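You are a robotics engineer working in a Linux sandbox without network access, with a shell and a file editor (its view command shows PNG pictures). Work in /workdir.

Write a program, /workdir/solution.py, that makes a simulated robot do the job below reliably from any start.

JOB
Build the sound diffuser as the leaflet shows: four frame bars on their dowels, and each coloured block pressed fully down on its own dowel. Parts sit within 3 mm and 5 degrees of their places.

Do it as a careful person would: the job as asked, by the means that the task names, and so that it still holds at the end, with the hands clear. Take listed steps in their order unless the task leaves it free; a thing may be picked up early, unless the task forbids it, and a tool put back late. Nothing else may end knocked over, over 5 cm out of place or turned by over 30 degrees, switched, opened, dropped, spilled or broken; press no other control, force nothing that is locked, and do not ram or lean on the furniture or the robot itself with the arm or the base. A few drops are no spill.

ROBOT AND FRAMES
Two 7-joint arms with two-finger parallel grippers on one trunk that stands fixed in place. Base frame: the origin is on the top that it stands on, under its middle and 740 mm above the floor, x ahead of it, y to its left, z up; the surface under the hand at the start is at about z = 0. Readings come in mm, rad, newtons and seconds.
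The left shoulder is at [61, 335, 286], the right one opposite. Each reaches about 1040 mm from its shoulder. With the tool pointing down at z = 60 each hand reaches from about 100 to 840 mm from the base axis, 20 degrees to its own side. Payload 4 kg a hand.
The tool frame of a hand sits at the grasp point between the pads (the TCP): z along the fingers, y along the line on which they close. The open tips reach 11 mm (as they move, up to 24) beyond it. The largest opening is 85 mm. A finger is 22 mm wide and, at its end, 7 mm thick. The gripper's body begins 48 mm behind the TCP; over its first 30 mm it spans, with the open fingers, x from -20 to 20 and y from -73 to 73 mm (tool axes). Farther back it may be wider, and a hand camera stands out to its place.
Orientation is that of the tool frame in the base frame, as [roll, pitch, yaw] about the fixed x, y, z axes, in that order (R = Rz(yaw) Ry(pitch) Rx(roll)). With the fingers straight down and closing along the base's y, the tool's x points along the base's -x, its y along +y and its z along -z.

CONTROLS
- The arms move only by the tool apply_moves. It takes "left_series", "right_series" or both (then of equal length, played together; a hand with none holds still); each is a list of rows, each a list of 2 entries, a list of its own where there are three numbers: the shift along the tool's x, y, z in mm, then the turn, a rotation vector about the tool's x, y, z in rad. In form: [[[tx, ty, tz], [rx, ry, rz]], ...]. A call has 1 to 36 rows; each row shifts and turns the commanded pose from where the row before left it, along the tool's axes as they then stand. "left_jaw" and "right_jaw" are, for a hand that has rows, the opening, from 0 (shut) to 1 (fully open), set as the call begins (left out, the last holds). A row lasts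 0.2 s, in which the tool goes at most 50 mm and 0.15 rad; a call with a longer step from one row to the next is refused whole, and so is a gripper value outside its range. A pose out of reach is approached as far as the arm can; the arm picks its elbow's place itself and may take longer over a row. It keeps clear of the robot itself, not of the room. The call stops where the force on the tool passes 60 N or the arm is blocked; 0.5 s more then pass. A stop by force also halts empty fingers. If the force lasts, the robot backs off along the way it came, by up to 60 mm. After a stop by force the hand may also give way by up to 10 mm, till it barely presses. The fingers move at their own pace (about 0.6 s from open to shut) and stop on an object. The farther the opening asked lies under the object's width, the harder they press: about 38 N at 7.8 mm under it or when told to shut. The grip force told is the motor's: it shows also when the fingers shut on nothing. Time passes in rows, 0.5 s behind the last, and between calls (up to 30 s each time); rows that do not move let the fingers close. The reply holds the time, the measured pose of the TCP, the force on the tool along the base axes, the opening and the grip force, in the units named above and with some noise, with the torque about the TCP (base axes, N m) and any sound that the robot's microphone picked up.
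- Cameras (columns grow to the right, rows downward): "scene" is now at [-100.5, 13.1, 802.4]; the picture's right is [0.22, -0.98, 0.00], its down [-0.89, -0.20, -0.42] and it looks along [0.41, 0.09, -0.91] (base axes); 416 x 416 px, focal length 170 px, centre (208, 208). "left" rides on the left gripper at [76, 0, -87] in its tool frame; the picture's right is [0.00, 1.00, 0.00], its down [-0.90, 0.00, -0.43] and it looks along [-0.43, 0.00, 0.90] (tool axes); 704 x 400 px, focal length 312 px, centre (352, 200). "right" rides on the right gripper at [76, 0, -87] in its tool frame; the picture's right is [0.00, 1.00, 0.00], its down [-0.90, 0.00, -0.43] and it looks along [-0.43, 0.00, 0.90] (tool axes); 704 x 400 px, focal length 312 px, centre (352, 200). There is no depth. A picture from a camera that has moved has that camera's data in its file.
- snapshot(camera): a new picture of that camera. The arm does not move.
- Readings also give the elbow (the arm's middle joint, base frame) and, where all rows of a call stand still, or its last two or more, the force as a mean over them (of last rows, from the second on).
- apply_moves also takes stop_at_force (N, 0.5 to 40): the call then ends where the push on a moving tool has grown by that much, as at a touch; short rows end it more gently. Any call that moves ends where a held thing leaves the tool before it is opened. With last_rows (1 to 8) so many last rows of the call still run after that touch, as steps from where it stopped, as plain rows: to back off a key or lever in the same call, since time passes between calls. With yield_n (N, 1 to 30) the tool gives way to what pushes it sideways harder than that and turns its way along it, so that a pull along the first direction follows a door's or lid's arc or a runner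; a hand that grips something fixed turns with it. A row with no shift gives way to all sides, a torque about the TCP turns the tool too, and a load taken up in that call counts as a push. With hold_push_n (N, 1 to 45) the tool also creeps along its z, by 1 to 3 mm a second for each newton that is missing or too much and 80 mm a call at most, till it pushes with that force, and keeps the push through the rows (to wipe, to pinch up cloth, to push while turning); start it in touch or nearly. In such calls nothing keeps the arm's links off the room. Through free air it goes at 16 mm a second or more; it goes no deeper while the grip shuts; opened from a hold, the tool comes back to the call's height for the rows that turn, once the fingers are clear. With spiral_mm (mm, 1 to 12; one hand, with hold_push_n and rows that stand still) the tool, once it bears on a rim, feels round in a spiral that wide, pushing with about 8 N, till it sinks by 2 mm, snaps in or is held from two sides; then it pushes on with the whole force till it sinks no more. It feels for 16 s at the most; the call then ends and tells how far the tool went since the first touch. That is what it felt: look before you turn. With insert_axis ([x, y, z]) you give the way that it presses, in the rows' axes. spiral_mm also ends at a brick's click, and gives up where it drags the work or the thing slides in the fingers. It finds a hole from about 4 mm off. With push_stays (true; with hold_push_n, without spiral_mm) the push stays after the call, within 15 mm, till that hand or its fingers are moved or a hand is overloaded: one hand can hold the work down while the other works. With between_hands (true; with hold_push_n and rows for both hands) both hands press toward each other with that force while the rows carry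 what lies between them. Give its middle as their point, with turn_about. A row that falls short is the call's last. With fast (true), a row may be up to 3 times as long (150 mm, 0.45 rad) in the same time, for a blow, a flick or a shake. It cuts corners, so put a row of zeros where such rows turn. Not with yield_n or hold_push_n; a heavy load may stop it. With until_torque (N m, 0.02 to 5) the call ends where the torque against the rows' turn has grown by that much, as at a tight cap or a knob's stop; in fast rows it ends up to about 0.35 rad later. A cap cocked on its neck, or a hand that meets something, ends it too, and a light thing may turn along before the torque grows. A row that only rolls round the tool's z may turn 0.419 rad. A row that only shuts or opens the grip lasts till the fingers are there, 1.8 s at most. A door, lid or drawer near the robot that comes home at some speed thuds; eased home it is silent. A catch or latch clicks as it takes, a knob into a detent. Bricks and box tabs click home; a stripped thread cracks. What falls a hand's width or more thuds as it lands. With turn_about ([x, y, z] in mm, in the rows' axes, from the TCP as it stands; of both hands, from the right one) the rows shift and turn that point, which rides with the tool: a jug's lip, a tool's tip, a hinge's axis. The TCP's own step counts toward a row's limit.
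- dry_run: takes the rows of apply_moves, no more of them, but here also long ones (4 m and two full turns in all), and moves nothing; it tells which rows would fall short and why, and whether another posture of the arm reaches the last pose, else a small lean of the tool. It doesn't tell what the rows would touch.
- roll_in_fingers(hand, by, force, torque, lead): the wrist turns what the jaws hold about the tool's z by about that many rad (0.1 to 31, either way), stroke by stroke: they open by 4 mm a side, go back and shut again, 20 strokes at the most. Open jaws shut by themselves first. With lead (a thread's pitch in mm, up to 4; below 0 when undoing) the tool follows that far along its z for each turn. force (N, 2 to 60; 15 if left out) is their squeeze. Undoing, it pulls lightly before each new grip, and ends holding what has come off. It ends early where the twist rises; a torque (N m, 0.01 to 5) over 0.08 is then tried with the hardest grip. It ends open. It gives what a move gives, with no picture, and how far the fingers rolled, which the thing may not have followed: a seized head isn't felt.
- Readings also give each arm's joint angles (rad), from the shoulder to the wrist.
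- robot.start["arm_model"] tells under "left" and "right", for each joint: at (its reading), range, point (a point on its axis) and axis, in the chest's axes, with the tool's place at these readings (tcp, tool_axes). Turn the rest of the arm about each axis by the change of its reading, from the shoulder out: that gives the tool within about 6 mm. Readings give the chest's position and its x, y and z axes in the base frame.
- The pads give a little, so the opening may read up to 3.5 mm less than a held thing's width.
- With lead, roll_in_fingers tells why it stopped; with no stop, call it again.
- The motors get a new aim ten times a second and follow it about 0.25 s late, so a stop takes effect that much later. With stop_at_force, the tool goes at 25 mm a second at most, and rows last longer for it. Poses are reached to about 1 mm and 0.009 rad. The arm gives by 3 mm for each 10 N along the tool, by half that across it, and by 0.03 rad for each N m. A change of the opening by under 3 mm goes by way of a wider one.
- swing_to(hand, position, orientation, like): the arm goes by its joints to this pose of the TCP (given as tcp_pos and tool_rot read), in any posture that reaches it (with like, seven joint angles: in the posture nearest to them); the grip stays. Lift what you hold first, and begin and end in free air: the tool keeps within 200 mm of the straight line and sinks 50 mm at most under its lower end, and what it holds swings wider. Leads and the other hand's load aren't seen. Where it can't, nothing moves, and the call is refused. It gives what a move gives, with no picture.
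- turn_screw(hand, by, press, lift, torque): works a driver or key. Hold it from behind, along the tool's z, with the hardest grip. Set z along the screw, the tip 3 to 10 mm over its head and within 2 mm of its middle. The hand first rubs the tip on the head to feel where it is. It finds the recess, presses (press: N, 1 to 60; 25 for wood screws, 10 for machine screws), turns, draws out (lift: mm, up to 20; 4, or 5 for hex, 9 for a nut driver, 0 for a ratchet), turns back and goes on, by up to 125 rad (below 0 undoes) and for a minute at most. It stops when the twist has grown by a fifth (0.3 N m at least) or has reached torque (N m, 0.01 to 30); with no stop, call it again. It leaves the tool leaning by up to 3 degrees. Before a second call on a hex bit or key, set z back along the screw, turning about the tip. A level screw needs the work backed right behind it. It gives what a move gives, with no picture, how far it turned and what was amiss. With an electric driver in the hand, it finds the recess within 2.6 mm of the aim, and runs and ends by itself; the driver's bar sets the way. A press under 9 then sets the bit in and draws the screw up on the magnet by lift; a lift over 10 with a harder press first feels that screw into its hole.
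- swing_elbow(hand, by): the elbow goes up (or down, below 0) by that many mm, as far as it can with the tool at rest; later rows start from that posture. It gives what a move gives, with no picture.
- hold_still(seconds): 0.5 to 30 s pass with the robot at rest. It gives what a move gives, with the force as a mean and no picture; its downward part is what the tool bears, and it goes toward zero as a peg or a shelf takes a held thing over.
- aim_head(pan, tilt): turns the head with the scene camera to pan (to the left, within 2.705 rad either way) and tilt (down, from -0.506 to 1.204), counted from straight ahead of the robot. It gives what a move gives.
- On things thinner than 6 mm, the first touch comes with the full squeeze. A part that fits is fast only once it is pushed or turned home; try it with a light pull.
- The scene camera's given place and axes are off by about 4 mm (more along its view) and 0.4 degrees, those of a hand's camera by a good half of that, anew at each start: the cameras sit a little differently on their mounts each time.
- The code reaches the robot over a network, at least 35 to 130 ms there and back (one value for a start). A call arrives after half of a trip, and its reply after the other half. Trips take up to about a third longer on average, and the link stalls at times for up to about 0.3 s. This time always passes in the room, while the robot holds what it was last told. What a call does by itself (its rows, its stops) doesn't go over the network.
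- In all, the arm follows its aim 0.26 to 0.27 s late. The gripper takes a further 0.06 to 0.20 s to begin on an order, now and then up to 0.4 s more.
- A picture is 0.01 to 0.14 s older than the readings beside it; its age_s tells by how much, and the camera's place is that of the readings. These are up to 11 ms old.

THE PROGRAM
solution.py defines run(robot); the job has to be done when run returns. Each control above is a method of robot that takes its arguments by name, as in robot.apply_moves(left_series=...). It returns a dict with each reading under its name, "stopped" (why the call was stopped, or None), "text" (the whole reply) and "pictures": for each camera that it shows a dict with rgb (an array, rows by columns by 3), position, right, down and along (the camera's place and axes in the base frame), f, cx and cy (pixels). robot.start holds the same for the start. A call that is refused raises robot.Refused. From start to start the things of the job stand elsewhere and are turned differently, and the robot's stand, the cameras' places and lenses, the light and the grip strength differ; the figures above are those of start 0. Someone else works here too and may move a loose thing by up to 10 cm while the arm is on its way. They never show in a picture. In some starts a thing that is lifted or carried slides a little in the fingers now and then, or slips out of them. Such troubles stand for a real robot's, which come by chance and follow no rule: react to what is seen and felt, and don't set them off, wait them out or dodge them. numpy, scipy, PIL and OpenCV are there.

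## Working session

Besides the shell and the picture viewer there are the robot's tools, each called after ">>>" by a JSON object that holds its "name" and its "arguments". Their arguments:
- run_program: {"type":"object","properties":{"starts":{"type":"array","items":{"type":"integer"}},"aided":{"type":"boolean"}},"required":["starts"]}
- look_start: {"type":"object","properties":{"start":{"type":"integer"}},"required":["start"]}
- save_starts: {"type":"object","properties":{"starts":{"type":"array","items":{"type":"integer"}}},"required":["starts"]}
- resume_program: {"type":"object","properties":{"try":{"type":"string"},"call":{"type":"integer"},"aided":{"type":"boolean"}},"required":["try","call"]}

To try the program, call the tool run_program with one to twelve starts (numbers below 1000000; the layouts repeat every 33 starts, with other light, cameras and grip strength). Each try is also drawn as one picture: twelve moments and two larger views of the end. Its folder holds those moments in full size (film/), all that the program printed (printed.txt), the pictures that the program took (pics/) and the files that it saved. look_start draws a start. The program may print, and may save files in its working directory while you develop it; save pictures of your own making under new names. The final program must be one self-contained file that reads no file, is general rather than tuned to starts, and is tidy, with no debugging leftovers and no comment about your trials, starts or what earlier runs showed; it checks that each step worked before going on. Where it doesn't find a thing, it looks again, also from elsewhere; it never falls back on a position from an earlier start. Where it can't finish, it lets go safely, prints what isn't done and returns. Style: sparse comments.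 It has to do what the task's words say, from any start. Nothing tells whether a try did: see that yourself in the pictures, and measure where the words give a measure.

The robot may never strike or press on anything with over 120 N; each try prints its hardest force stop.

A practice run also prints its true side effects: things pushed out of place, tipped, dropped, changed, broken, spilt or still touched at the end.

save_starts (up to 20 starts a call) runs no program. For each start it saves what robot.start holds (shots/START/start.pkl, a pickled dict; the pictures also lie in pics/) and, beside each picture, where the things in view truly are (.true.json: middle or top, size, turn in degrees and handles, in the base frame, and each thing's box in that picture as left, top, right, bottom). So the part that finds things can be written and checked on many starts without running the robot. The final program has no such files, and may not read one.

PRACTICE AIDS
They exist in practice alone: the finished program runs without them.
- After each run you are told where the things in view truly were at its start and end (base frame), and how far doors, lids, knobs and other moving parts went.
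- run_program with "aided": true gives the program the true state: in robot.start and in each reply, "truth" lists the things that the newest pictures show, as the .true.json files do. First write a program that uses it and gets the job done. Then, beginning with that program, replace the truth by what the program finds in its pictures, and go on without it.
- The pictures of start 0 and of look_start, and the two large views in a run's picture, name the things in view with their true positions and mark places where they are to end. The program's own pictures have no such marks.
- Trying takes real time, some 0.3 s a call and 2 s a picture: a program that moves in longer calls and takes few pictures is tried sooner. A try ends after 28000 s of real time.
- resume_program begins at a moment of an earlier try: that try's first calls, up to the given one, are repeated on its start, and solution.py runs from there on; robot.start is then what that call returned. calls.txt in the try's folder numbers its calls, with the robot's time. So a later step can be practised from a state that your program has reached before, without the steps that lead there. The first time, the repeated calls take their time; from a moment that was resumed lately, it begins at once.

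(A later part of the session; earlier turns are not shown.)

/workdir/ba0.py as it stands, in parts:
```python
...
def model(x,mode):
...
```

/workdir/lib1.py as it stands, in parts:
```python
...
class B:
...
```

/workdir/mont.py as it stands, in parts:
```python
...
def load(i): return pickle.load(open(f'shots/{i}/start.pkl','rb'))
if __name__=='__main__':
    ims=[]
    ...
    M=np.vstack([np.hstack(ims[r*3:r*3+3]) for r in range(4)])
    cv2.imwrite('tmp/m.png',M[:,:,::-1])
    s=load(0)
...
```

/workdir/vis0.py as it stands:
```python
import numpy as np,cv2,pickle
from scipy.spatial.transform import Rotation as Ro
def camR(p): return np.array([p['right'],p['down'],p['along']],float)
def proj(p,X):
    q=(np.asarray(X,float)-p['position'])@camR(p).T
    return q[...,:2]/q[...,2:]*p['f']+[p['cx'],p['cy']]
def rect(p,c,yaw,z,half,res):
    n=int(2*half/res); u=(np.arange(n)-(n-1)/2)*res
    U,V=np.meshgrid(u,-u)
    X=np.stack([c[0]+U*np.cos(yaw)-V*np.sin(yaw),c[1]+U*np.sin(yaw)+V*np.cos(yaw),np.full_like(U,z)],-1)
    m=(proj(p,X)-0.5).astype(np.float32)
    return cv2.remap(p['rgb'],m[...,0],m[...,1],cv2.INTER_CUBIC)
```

```bash
cd /workdir; cat > col0.py <<'E'
from vis0 import *
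import glob
def truth(D):
    out={}
    for t in [D['start'].get('truth')]+[p['truth'] for p in D['shots']]:
        if t is None: continue
        for x in (t['things'] if isinstance(t,dict) else t): out[(x['name'],tuple(x['centre']))]=x
    return list(out.values())
def corners(t):
    s=np.array(t['size'])/2;c=np.array(t['centre'],float);c[2]=s[2]
    if 'board' in t['name']:s[2]=c[2]=10
    return np.array([[x,y,z] for x in(-1,1) for y in(-1,1) for z in(-1,1)])*s@Ro.from_euler('z',t['yaw'],degrees=True).as_matrix().T+c
if __name__=='__main__':
  K=['whi','ora','tea','bla','fra','dif','tab'];col=[(120,120,120),(0,120,255),(150,150,0),(0,0,0),(30,50,160),(255,0,255),(0,200,0)]
  pl=np.full((700,2100,3),255,np.uint8);rng=np.random.default_rng(0);AL=[]
  for f in sorted(glob.glob('data/s*.pkl')):
    D=pickle.load(open(f,'rb'));T=truth(D);line=[]
    for p in D['shots']:
        lab=np.full((400,704),6,np.uint8)
        for t in sorted(T,key=lambda t:-np.linalg.norm(t['centre']-p['position'])-1000*('board' in t['name'])):
            c=corners(t)
            if ((c-p['position'])@p['along']).min()<30:continue
            h=cv2.convexHull(np.round(proj(p,c)-.5).astype(np.int32))
            cv2.fillConvexPoly(lab,h,K.index(t['name'][:3]));cv2.polylines(lab,[h],True,9,6)
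        lab[228:]=9
        v,u=np.mgrid[:400,:704];d=np.stack([(u-351.5)/p['f'],(v-199.5)/p['f'],np.ones_like(u)],-1)@camR(p);X=p['position']-d*(p['position'][2]/d[...,2:])
        lab[(lab==6)&~((X[...,0]>130)&(X[...,0]<460)&(X[...,1]>-250)&(X[...,1]<420))]=9
        L=np.log(cv2.GaussianBlur(p['rgb'],(0,0),.7)+4.)
        F=np.stack([L[...,0]-L[...,1],L[...,1]-L[...,2],L[...,1]],-1)
        if (lab==6).sum()<3000:continue
        ref=np.median(F[lab==6],0);line.append(ref)
        for k in range(7):
            x=F[lab==k]
            if len(x):
                x=x[rng.integers(len(x),size=60)]-ref
                for a in x:
                    AL.append([k,*a,*ref])
    print(f,len(T),np.round(np.mean(line[:4],0),2),np.round(np.mean(line[-4:],0),2),np.round(np.std(line[:4],0),2))
  AL=np.array(AL);rng.shuffle(AL)
  for k,a,b,c in AL[:,:4]:
    k=int(k)
    cv2.circle(pl,(int(400+a*300),int(250-b*300)),1,col[k]);cv2.circle(pl,(int(1100+a*300),int(250-c*200)),1,col[k]);cv2.circle(pl,(int(1800+b*300),int(250-c*200)),1,col[k])
  for x in(400,1100,1800):cv2.line(pl,(x,0),(x,700),(255,0,0));[cv2.line(pl,(x+i*60,245),(x+i*60,255),(255,0,0)) for i in range(-5,6)]
  cv2.line(pl,(0,250),(2100,250),(255,0,0))
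  cv2.imwrite('tmp/m.png',pl)
  for k in range(7):print(K[k],np.round(np.percentile(AL[AL[:,0]==k,1:4],[3,16,50,84,97],axis=0).T,2).tolist())
E
python3 col0.py
```

```text
data/s0.pkl 16 [0.16 0.47 4.41] [0.13 0.44 4.57] [0.   0.01 0.06]
data/s1.pkl 18 [0.23 0.56 4.65] [0.27 0.55 5.02] [0.   0.01 0.05]
data/s10.pkl 17 [0.12 0.47 4.6 ] [0.18 0.47 4.69] [0.01 0.03 0.06]
data/s12.pkl 17 [0.24 0.56 4.55] [0.2  0.53 4.82] [0.01 0.01 0.12]
data/s13.pkl 17 [0.2  0.52 4.56] [0.24 0.59 4.66] [0.01 0.02 0.08]
data/s15.pkl 16 [0.22 0.52 4.51] [0.18 0.46 4.69] [0.01 0.06 0.04]
data/s17.pkl 17 [0.26 0.49 4.71] [0.15 0.43 4.65] [0.   0.02 0.03]
data/s25.pkl 16 [0.17 0.43 4.77] [0.2  0.49 4.63] [0.01 0.04 0.07]
data/s26.pkl 17 [0.2  0.53 4.73] [0.21 0.54 4.25] [0.   0.01 0.04]
data/s3.pkl 16 [0.15 0.36 4.62] [0.19 0.45 4.69] [0.01 0.03 0.04]
data/s32.pkl 16 [0.21 0.52 4.79] [0.15 0.46 4.89] [0.   0.02 0.06]
data/s4.pkl 16 [0.19 0.5  4.5 ] [0.21 0.46 4.61] [0.01 0.02 0.06]
whi [[-0.2, -0.16, -0.13, -0.05, -0.0], [-0.47, -0.42, -0.32, -0.17, -0.03], [-0.44, -0.16, 0.45, 0.69, 0.84]]
ora [[0.22, 0.34, 0.4, 0.47, 0.55], [-0.0, 0.18, 0.37, 0.6, 0.82], [-1.0, -0.7, -0.14, 0.1, 0.29]]
tea [[-1.11, -0.96, -0.79, -0.58, -0.33], [-0.51, -0.47, -0.37, -0.23, -0.09], [-0.91, -0.62, -0.16, 0.19, 0.4]]
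bla [[-0.19, -0.17, -0.07, -0.0, 0.07], [-0.54, -0.5, -0.28, -0.1, 0.17], [-1.71, -1.33, -0.89, -0.45, -0.19]]
fra [[-0.11, 0.04, 0.1, 0.16, 0.23], [-0.42, -0.27, -0.16, -0.02, 0.18], [-1.47, -0.97, -0.58, -0.34, 0.04]]
dif [[-0.01, 0.02, 0.05, 0.08, 0.1], [-0.13, -0.07, -0.03, 0.04, 0.13], [-0.23, 0.01, 0.18, 0.35, 0.5]]
tab [[-0.16, -0.04, 0.0, 0.03, 0.07], [-0.43, -0.12, 0.0, 0.09, 0.21], [-0.78, -0.29, 0.0, 0.2, 0.44]]
```

View /workdir/tmp/m.png

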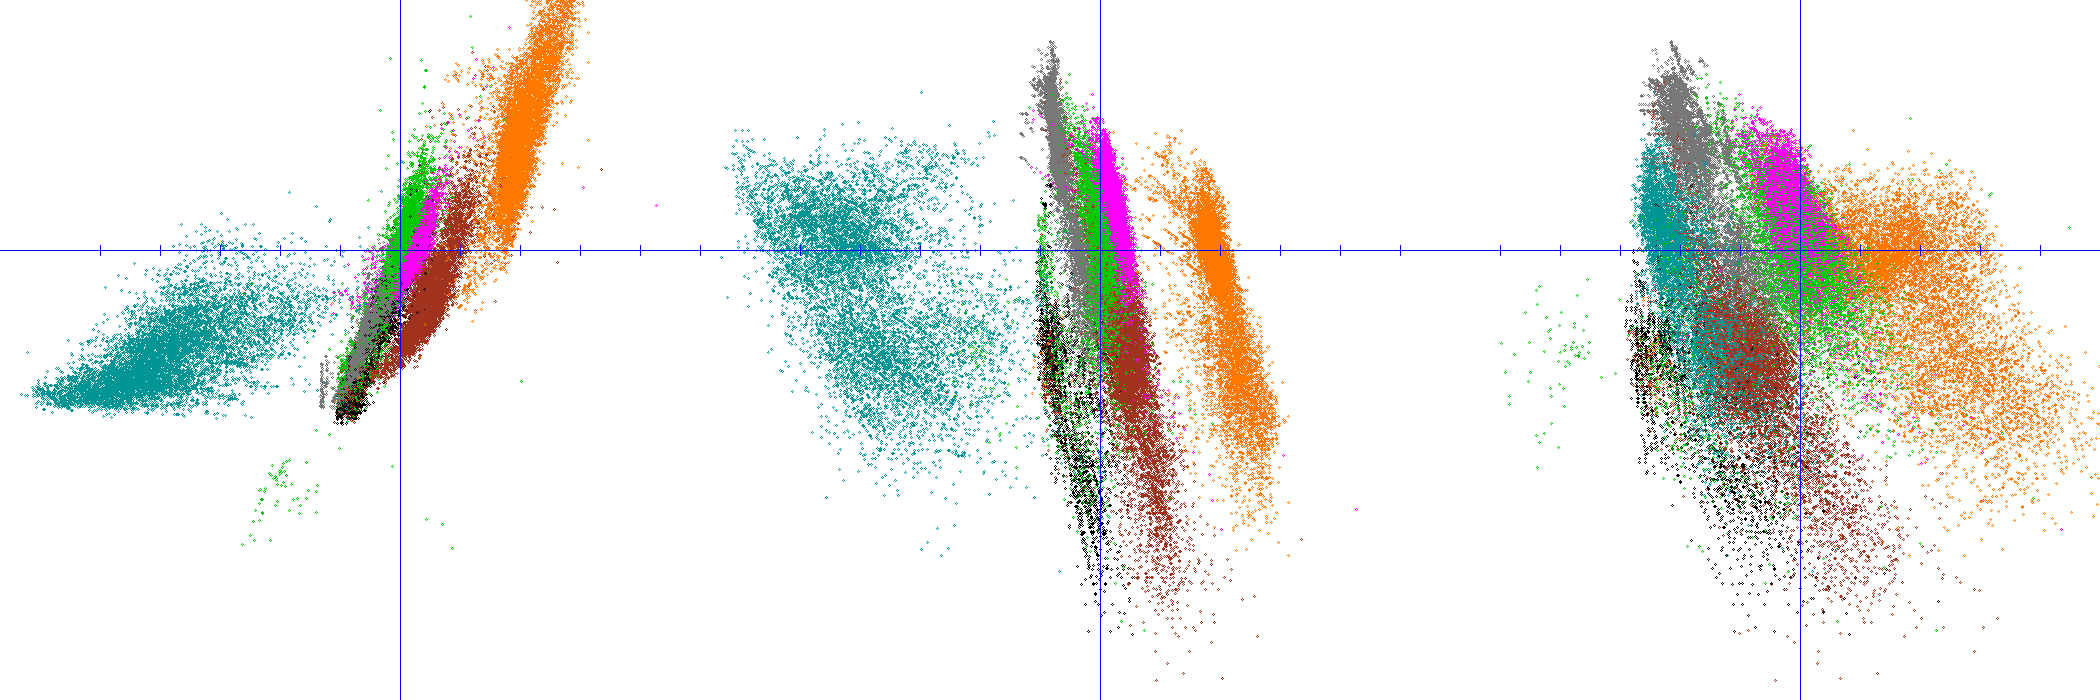

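```bash
cd /workdir; mkdir -p src; cat > src/a_geom.py <<'E'
"""Builds the sound diffuser tile: frame bars first, then the blocks from the shortest to the tallest."""
import itertools
import math

import cv2
import numpy as np
from scipy import ndimage
from scipy.spatial.transform import Rotation

PI = math.pi
HANDS = ("left", "right")

# The kit, in mm. PATTERN is the leaflet's view from above, with the board's label at the bottom.
PATTERN = (("black", "orange", "teal", "white"),
           ("white", "teal", None, "black"),
           ("teal", "black", "orange", "teal"),
           ("orange", None, "white", "orange"))
SIZE = {"bar": (168, 18, 18), "white": (36, 36, 35), "orange": (36, 36, 60), "teal": (36, 36, 85),
        "black": (36, 36, 110), "board": (187, 187, 20)}
STEPS = ("bar", "white", "orange", "teal", "black")
PITCH = 37.4
BAR_PLACE = (-9.1, 84.3)
BAR_HOLES = (-54.7, 54.7)
BOARD_TOP, DOWEL_TOP, DOWEL_RADIUS, BEVEL = 20.0, 30.0, 3.4, 0.35

# The robot, in mm.
SHOULDER = {"left": np.array([60.0, 330.0, 286.0]), "right": np.array([60.0, -330.0, 286.0])}
UPPER_ARM, FOREARM, WRIST = 420.8, 314.4, 309.5
CAMERA_PLACE = {"left": (75.8, 0.0, -86.6), "right": (75.7, 0.0, -88.4)}
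CAMERA_TILT = 0.4449


def pose(at=(0, 0, 0), turn=(0, 0, 0)):
    T = np.eye(4)
    T[:3, :3] = Rotation.from_rotvec(turn).as_matrix()
    T[:3, 3] = at
    return T


def flat(x, y, z, yaw):
    return pose((x, y, z), (0, 0, yaw))


def inv(T):
    out = np.eye(4)
    out[:3, :3] = T[:3, :3].T
    out[:3, 3] = -T[:3, :3].T @ T[:3, 3]
    return out


def carry(T, points):
    return np.asarray(points, float) @ T[:3, :3].T + T[:3, 3]


def yaw_of(T):
    return math.atan2(T[1, 0], T[0, 0])


def wrap(angle, period=2 * PI):
    return (angle + period / 2) % period - period / 2


def gap(A, B):
    return float(np.linalg.norm(A[:3, 3] - B[:3, 3]))


def angle(A, B):
    return float(Rotation.from_matrix(A[:3, :3].T @ B[:3, :3]).magnitude())


CORNERS = np.array(list(itertools.product((-1.0, 1.0), repeat=3)))


class Box:
    """A box with its middle and axes at T. A part's holes open toward its -z."""

    def __init__(self, T, size, kind=None):
        self.T, self.size, self.kind = T, np.array(size, float), kind

    def at(self, T):
        return Box(T, self.size, self.kind)

    @property
    def middle(self):
        return self.T[:3, 3]

    @property
    def top(self):
        return float(self.corners()[:, 2].max())

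    @property
    def bottom(self):
        return float(self.corners()[:, 2].min())

    def corners(self, grow=0.0):
        return carry(self.T, CORNERS * (self.size / 2 + grow))

    def distance(self, points):
        q = np.abs(carry(inv(self.T), points)) - self.size / 2
        return np.linalg.norm(np.maximum(q, 0), axis=-1) + np.minimum(q.max(-1), 0)

    def hides(self, eye, points, grow=0.0):
        back = inv(self.T)
        origin = carry(back, eye)
        ray = carry(back, points) - origin + 1e-9
        a, b = (-self.size / 2 - grow - origin) / ray, (self.size / 2 + grow - origin) / ray
        enter, leave = np.minimum(a, b).max(-1), np.maximum(a, b).min(-1)
        return (enter < leave) & (enter < 1) & (leave > 0)

    def surface(self, step):
        """Points on the faces, and the faces' normals."""
        points, normals = [], []
        for axis, sign in itertools.product(range(3), (-1, 1)):
            lines = [np.linspace(-s / 2, s / 2, math.ceil(s / step) + 1) for s in self.size]
            lines[axis] = [sign * self.size[axis] / 2]
            face = np.stack(np.meshgrid(*lines), -1).reshape(-1, 3)
            points.append(carry(self.T, face))
            normals.append(np.tile(sign * self.T[:3, axis], (len(face), 1)))
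        return np.vstack(points), np.vstack(normals)

    def edges(self, eye, step):
        """Points on the edges that face the eye, their directions, and which lie on the outline."""
        half = self.size / 2 - BEVEL
        local = carry(inv(self.T), eye)
        points, tangents, outline = [], [], []
        for axis, i, j in ((0, 1, 2), (1, 2, 0), (2, 0, 1)):
            along = np.linspace(-half[axis] + 2.5, half[axis] - 2.5, max(3, round(self.size[axis] / step)))
            for si, sj in itertools.product((-1, 1), repeat=2):
                facing = int(si * local[i] > half[i]) + int(sj * local[j] > half[j])
                if facing:
                    line = np.zeros((len(along), 3))
                    line[:, axis], line[:, i], line[:, j] = along, si * half[i], sj * half[j]
                    points.append(line)
                    tangents.append(np.tile(self.T[:3, axis], (len(along), 1)))
                    outline.append(np.full(len(along), facing == 1))
        return carry(self.T, np.vstack(points)), np.vstack(tangents), np.concatenate(outline)


def span(x, y, z):
    return Box(pose([np.mean(r) for r in (x, y, z)]), [abs(r[1] - r[0]) for r in (x, y, z)])


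def strut(a, b, width, thickness):
    """A box from a to b whose width lies level or, for a strut in the plane x = 0, along x."""
    a, b = np.asarray(a, float), np.asarray(b, float)
    z = (b - a) / np.linalg.norm(b - a)
    x = np.array([1.0, 0, 0]) if abs(z[0]) < 1e-6 else np.array([-z[1], z[0], 0]) / math.hypot(z[0], z[1])
    T = pose((a + b) / 2)
    T[:3, :3] = np.column_stack([x, np.cross(z, x), z])
    return Box(T, (width, thickness, np.linalg.norm(b - a)))


def tip_reach(width):
    """How far the fingertips lie beyond the TCP at this opening."""
    return math.sqrt(57.0 ** 2 - (width / 2 - 5.5) ** 2) - 32.9


def fingers(width):
    """The fingers and their links, in the tool frame."""
    y, tip = width / 2, tip_reach(width)
    out = []
    for s in (-1, 1):
        out += [span((-11, 11), (s * y, s * (y + 7.5)), (tip - 38, tip)),
                span((-11, 11), (s * (y + 7), s * (y + 14)), (tip - 40, tip - 6)),
                strut((0, s * (y + 7), tip - 38), (0, s * 13, -88), 39, 13),
                strut((0, s * (y + 5), tip - 43), (0, s * (y + 30), tip - 50), 27, 11),
                strut((0, s * (y + 26), tip - 45), (0, s * (56 + 0.14 * width), tip - 102), 27, 13)]
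    return out


HAND_BODY = (span((-20, 20), (-40, 40), (-80, -48)), span((-38, 38), (-40, 40), (-330, -78)),
             span((-57, -35), (-20, 20), (-126, -79)), span((35, 96), (-23, 23), (-120, -76)))
ROBOT_FEET = (span((15, 105), (285, 375), (0, 160)), span((15, 105), (-375, -285), (0, 160)),
              span((-75, 42), (-45, 45), (0, 190)))


def kit_places():
    """Each part's place on the board, in the order of the leaflet's steps."""
    places = [Box(flat(0, 0, 0, k * PI / 2) @ flat(*BAR_PLACE, BOARD_TOP + 9, 0), SIZE["bar"], "bar")
              for k in range(4)]
    for kind, (row, col) in itertools.product(STEPS, np.ndindex(4, 4)):
        if PATTERN[row][col] == kind:
            T = flat((col - 1.5) * PITCH, (1.5 - row) * PITCH, BOARD_TOP + SIZE[kind][2] / 2, 0)
            places.append(Box(T, SIZE[kind], kind))
    return places


def holes(part):
    offsets = BAR_HOLES if part.kind == "bar" else (0.0,)
    return carry(part.T, [(x, 0, -part.size[2] / 2) for x in offsets])


PLACES = kit_places()
PLATE = Box(flat(0, 0, BOARD_TOP / 2, 0), SIZE["board"], "board")

E
cat > src/b_view.py <<'E'

# Colours as (log R/G, log G/B, log G) relative to the table's: mean, spreads, correlations (12, 13, 23).
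COLOURS = {
#COL#
}
OTHER_COLOUR = 0.02


def log_colour(rgb):
    r, g, b = np.moveaxis(np.log(cv2.GaussianBlur(rgb, (0, 0), 0.7).astype(np.float32) + 4), -1, 0)
    return np.stack([r - g, g - b, g], -1)


def colour_odds(colour):
    """For each colour class, how likely each pixel belongs to it."""
    density = {}
    for name, (mean, spread, (ab, ac, bc)) in COLOURS.items():
        cov = np.outer(spread, spread) * np.array([[1, ab, ac], [ab, 1, bc], [ac, bc, 1]])
        white = np.linalg.inv(np.linalg.cholesky(cov)).astype(np.float32)
        d2 = np.square((colour - np.float32(mean)) @ white.T).sum(-1)
        density[name] = np.float32(0.07 / math.sqrt(np.linalg.det(cov))) * (1 + d2 / 7) ** -5
    total = sum(density.values()) + OTHER_COLOUR
    return {name: d / total for name, d in density.items()}


def sample(image, pixels, outside=0):
    """The image at (column, row) positions, counted from the picture's corner."""
    shape = pixels.shape[:-1]
    grid = (pixels.reshape(-1, 2) - 0.5).astype(np.float32)
    count = len(grid)
    grid = np.vstack([grid, np.zeros((512 - count % 512, 2), np.float32)]).reshape(-1, 512, 2)
    out = cv2.remap(image, grid, None, cv2.INTER_LINEAR, borderValue=outside)
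    return out.reshape(-1, *image.shape[2:])[:count].reshape(*shape, *image.shape[2:])


class Camera:
    """What has been learnt about a hand camera: how it sits on its mount and how it renders the table."""

    def __init__(self, hand):
        self.error = np.eye(4)
        self.table = None
        self.mount = pose(CAMERA_PLACE[hand], (0, -CAMERA_TILT, 0)) @ pose(turn=(0, 0, PI / 2))


class View:
    """A hand camera's picture, with the robot's own parts masked out."""

    def __init__(self, picture, camera, width, links):
        self.camera = camera
        self.rgb = np.ascontiguousarray(picture["rgb"])
        self.image = self.rgb.astype(np.float32)
        self.f, self.centre = picture["f"], np.array([picture["cx"], picture["cy"]])
        self.given = pose(picture["position"])
        self.given[:3, :3] = Rotation.from_matrix(
            np.column_stack([picture[k] for k in ("right", "down", "along")])).as_matrix()
        self.tool = self.given @ inv(camera.mount)
        self.fingers = [f.at(self.tool @ f.T) for f in fingers(width)]
        self.robot = self.cover(links, 4)
        self.clear = 1 - np.maximum(self.robot, self.cover(self.fingers, 2.5))
        self._odds = None

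    @property
    def T(self):
        return self.given @ self.camera.error

    @property
    def eye(self):
        return self.T[:3, 3]

    @property
    def odds(self):
        if self._odds is None:
            self._odds = colour_odds(log_colour(self.rgb) - self.camera.table)
        return self._odds

    def project(self, points, T=None):
        q = carry(inv(self.T if T is None else T), points)
        return q[..., :2] / np.maximum(q[..., 2:], 1.0) * self.f + self.centre

    def cover(self, boxes, grow=0.0):
        mask = np.zeros(self.rgb.shape[:2], np.float32)
        for box in boxes:
            points = box.at(box.T)
            points.size = box.size + 2 * grow
            points = points.surface(60)[0]
            points = points[carry(inv(self.T), points)[:, 2] > 12]
            if len(points) > 2:
                hull = cv2.convexHull(np.round((self.project(points) - 0.5) * 4).astype(np.int32))
                cv2.fillConvexPoly(mask, hull, 1.0, cv2.LINE_8, 2)
        return mask


def table_colour(views):
    points = np.stack(np.meshgrid(np.arange(90, 480, 6.0), np.arange(-260, 460, 6.0), [0.0]), -1).reshape(-1, 3)
    colours = []
    for view in views:
        pixels = view.project(points)
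        colours.append(sample(log_colour(view.rgb), pixels)[sample(view.clear, pixels) > 0.99])
    colours = np.vstack(colours)
    middle = np.median(colours, 0)
    return np.median(colours[np.abs(colours - middle)[:, :2] @ (3, 1) < 0.3], 0).astype(np.float32)


def arm_links(model, reading):
    """Boxes round the links of both arms, from their joint readings."""
    links = list(ROBOT_FEET[2:])
    for hand in HANDS:
        arm, T, joints = model[hand], pose(reading["chest position"]), []
        for at, point, axis, q in zip(arm["at"], arm["point"], arm["axis"], reading[hand + "_joint angles"]):
            joints.append(carry(T, point))
            T = T @ pose(point) @ pose(turn=np.multiply(axis, q - at)) @ pose(np.negative(point))
        foot = joints[0] * (1, 1, 0)
        for turn in (0, PI / 4):
            links.append(Box(flat(*foot[:2], 170, turn), (78, 78, 340)))
        links.append(strut(joints[1], joints[3], 110, 100))
    return links

E
cat > fitcol.py <<'E'
import sys,glob,pickle,numpy as np,cv2
def build(col=None):
    s=''.join(open(f).read() for f in sorted(glob.glob('/workdir/src/*.py')))
    return s.replace('#COL#',open('/workdir/colours.txt').read().rstrip('\n'))
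E
cat > dev.py <<'E'
import sys,glob,pickle,numpy as np,cv2,time
from fitcol import build
open('/workdir/core.py','w').write(build())
from core import *
from col0 import truth
np.set_printoptions(precision=2,suppress=True,linewidth=170)
def load(i):
    D=pickle.load(open(f'/workdir/data/s{i}.pkl','rb'))
    cams={h:Camera(h) for h in HANDS};V=[]
    for p in D['shots']:
        v=View(p,cams[p['hand']],p['state'][p['hand']+'_width'],arm_links(D['start']['arm_model'],p['state']));v.tag=p['tag'];v.hand=p['hand'];V.append(v)
    for h in HANDS:cams[h].table=table_colour([v for v in V if v.hand==h and v.tag=='survey'])
    T=[]
    for t in truth(D):
        k=t['name'].split()[0];k={'frame':'bar','diffuser':'board'}.get(k,k)
        T.append(Box(flat(*t['centre'][:2],SIZE[k][2]/2,np.radians(t['yaw'])),SIZE[k],k))
    return V,cams,T
IDS=[0,1,3,4,10,12,13,15,17,25,26,32]
PAL={'table':(120,110,60),'board':(255,0,255),'bar':(200,40,40),'white':(255,255,255),'orange':(255,160,0),'teal':(0,220,220),'black':(0,0,255)}
def oddsim(v): return (sum(v.odds[k][...,None]*np.array(c) for k,c in PAL.items())*(.35+.65*v.clear[...,None])).astype(np.uint8)
def grid(ims,n,name='tmp/m.png',s=1):
    ims=list(ims)+[ims[0]*0]*(-len(ims)%n)
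    M=np.vstack([np.hstack(ims[i:i+n]) for i in range(0,len(ims),n)])
    cv2.imwrite('/workdir/'+name,cv2.resize(M,None,fx=s,fy=s,interpolation=cv2.INTER_AREA if s<1 else cv2.INTER_CUBIC)[...,::-1])
def fitcolours(sets):
    rng=np.random.default_rng(0);X={k:[] for k in PAL}
    for V,T in sets:
        for v in V:
            lab=np.zeros((400,704),np.uint8);K=list(PAL)
            for t in sorted(T,key=lambda t:-np.linalg.norm(t.middle-v.eye)-1000*(t.kind=='board')):
                m=v.cover([t]).astype(np.uint8);lab[cv2.dilate(m,np.ones((5,5)))>0]=9;lab[cv2.erode(m,np.ones((5,5)))>0]=K.index(t.kind)
            r,u=np.mgrid[:400,:704];d=np.stack([(u-351.5)/v.f,(r-199.5)/v.f,np.ones_like(u)],-1)@v.T[:3,:3].T;P=v.eye-d*(v.eye[2]/d[...,2:])
            by=[t for t in T if t.kind=='board'][0].middle[1]
            lab[(lab==0)&~((P[...,0]>30)&(P[...,0]<460)&(P[...,1]>by-330)&(P[...,1]<by+300))]=9
            lab[v.clear<1]=9;F=log_colour(v.rgb)-v.camera.table
            for j,k in enumerate(K):
                x=F[lab==j]
                if len(x)>50:X[k].append(x[rng.integers(len(x),size=200)])
    out=''
    for k in PAL:
        x=np.vstack(X[k]).astype(float);w=np.ones(len(x))
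        for it in range(30):
            m=w@x/w.sum();C=((x-m).T*w)@(x-m)/w.sum();d2=((x-m)@np.linalg.inv(C)*(x-m)).sum(1);w=10/(7+d2)*(d2<30)
        s=np.sqrt(np.diag(C));R=C/np.outer(s,s);f=lambda a,n:tuple(round(float(q),n) for q in a)
        out+=f'    "{k}": ({f(m,3)}, {f(s,3)}, {f([R[0,1],R[0,2],R[1,2]],2)}),\n'
    open('/workdir/colours.txt','w').write(out);print(out)
E
touch colours.txt; python3 - <<'E'
from dev import *
S=[load(i) for i in IDS]
fitcolours([(V,T) for V,c,T in S])
E
python3 - <<'E'
from dev import *
ims=[]
for i,js in((0,(0,3)),(1,(10,11)),(32,(0,3))):
    V,c,T=load(i)
    for j in js:
        v=V[j];t=time.time();ims+=[(v.rgb*(.6+.4*v.clear[...,None])+40*(1-v.clear[...,None])*[1,0,0]).astype(np.uint8),oddsim(v)];t=time.time()-t
print(t);grid(ims,4,s=.72)
E
```

```text
    "table": ((-0.008, 0.014, -0.041), (0.032, 0.094, 0.206), (0.86, -0.6, -0.5)),
    "board": ((0.033, -0.018, 0.124), (0.02, 0.04, 0.134), (0.75, -0.73, -0.47)),
    "bar": ((0.086, -0.143, -0.675), (0.06, 0.122, 0.341), (0.85, -0.73, -0.81)),
    "white": ((-0.128, -0.302, 0.29), (0.048, 0.097, 0.374), (0.96, -0.9, -0.9)),
    "orange": ((0.391, 0.387, -0.289), (0.063, 0.192, 0.342), (0.8, -0.75, -0.6)),
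    "teal": ((-0.804, -0.357, -0.248), (0.183, 0.094, 0.349), (0.66, -0.47, -0.82)),
    "black": ((-0.099, -0.313, -0.922), (0.066, 0.144, 0.344), (0.92, -0.74, -0.69)),

0.05934596061706543
```

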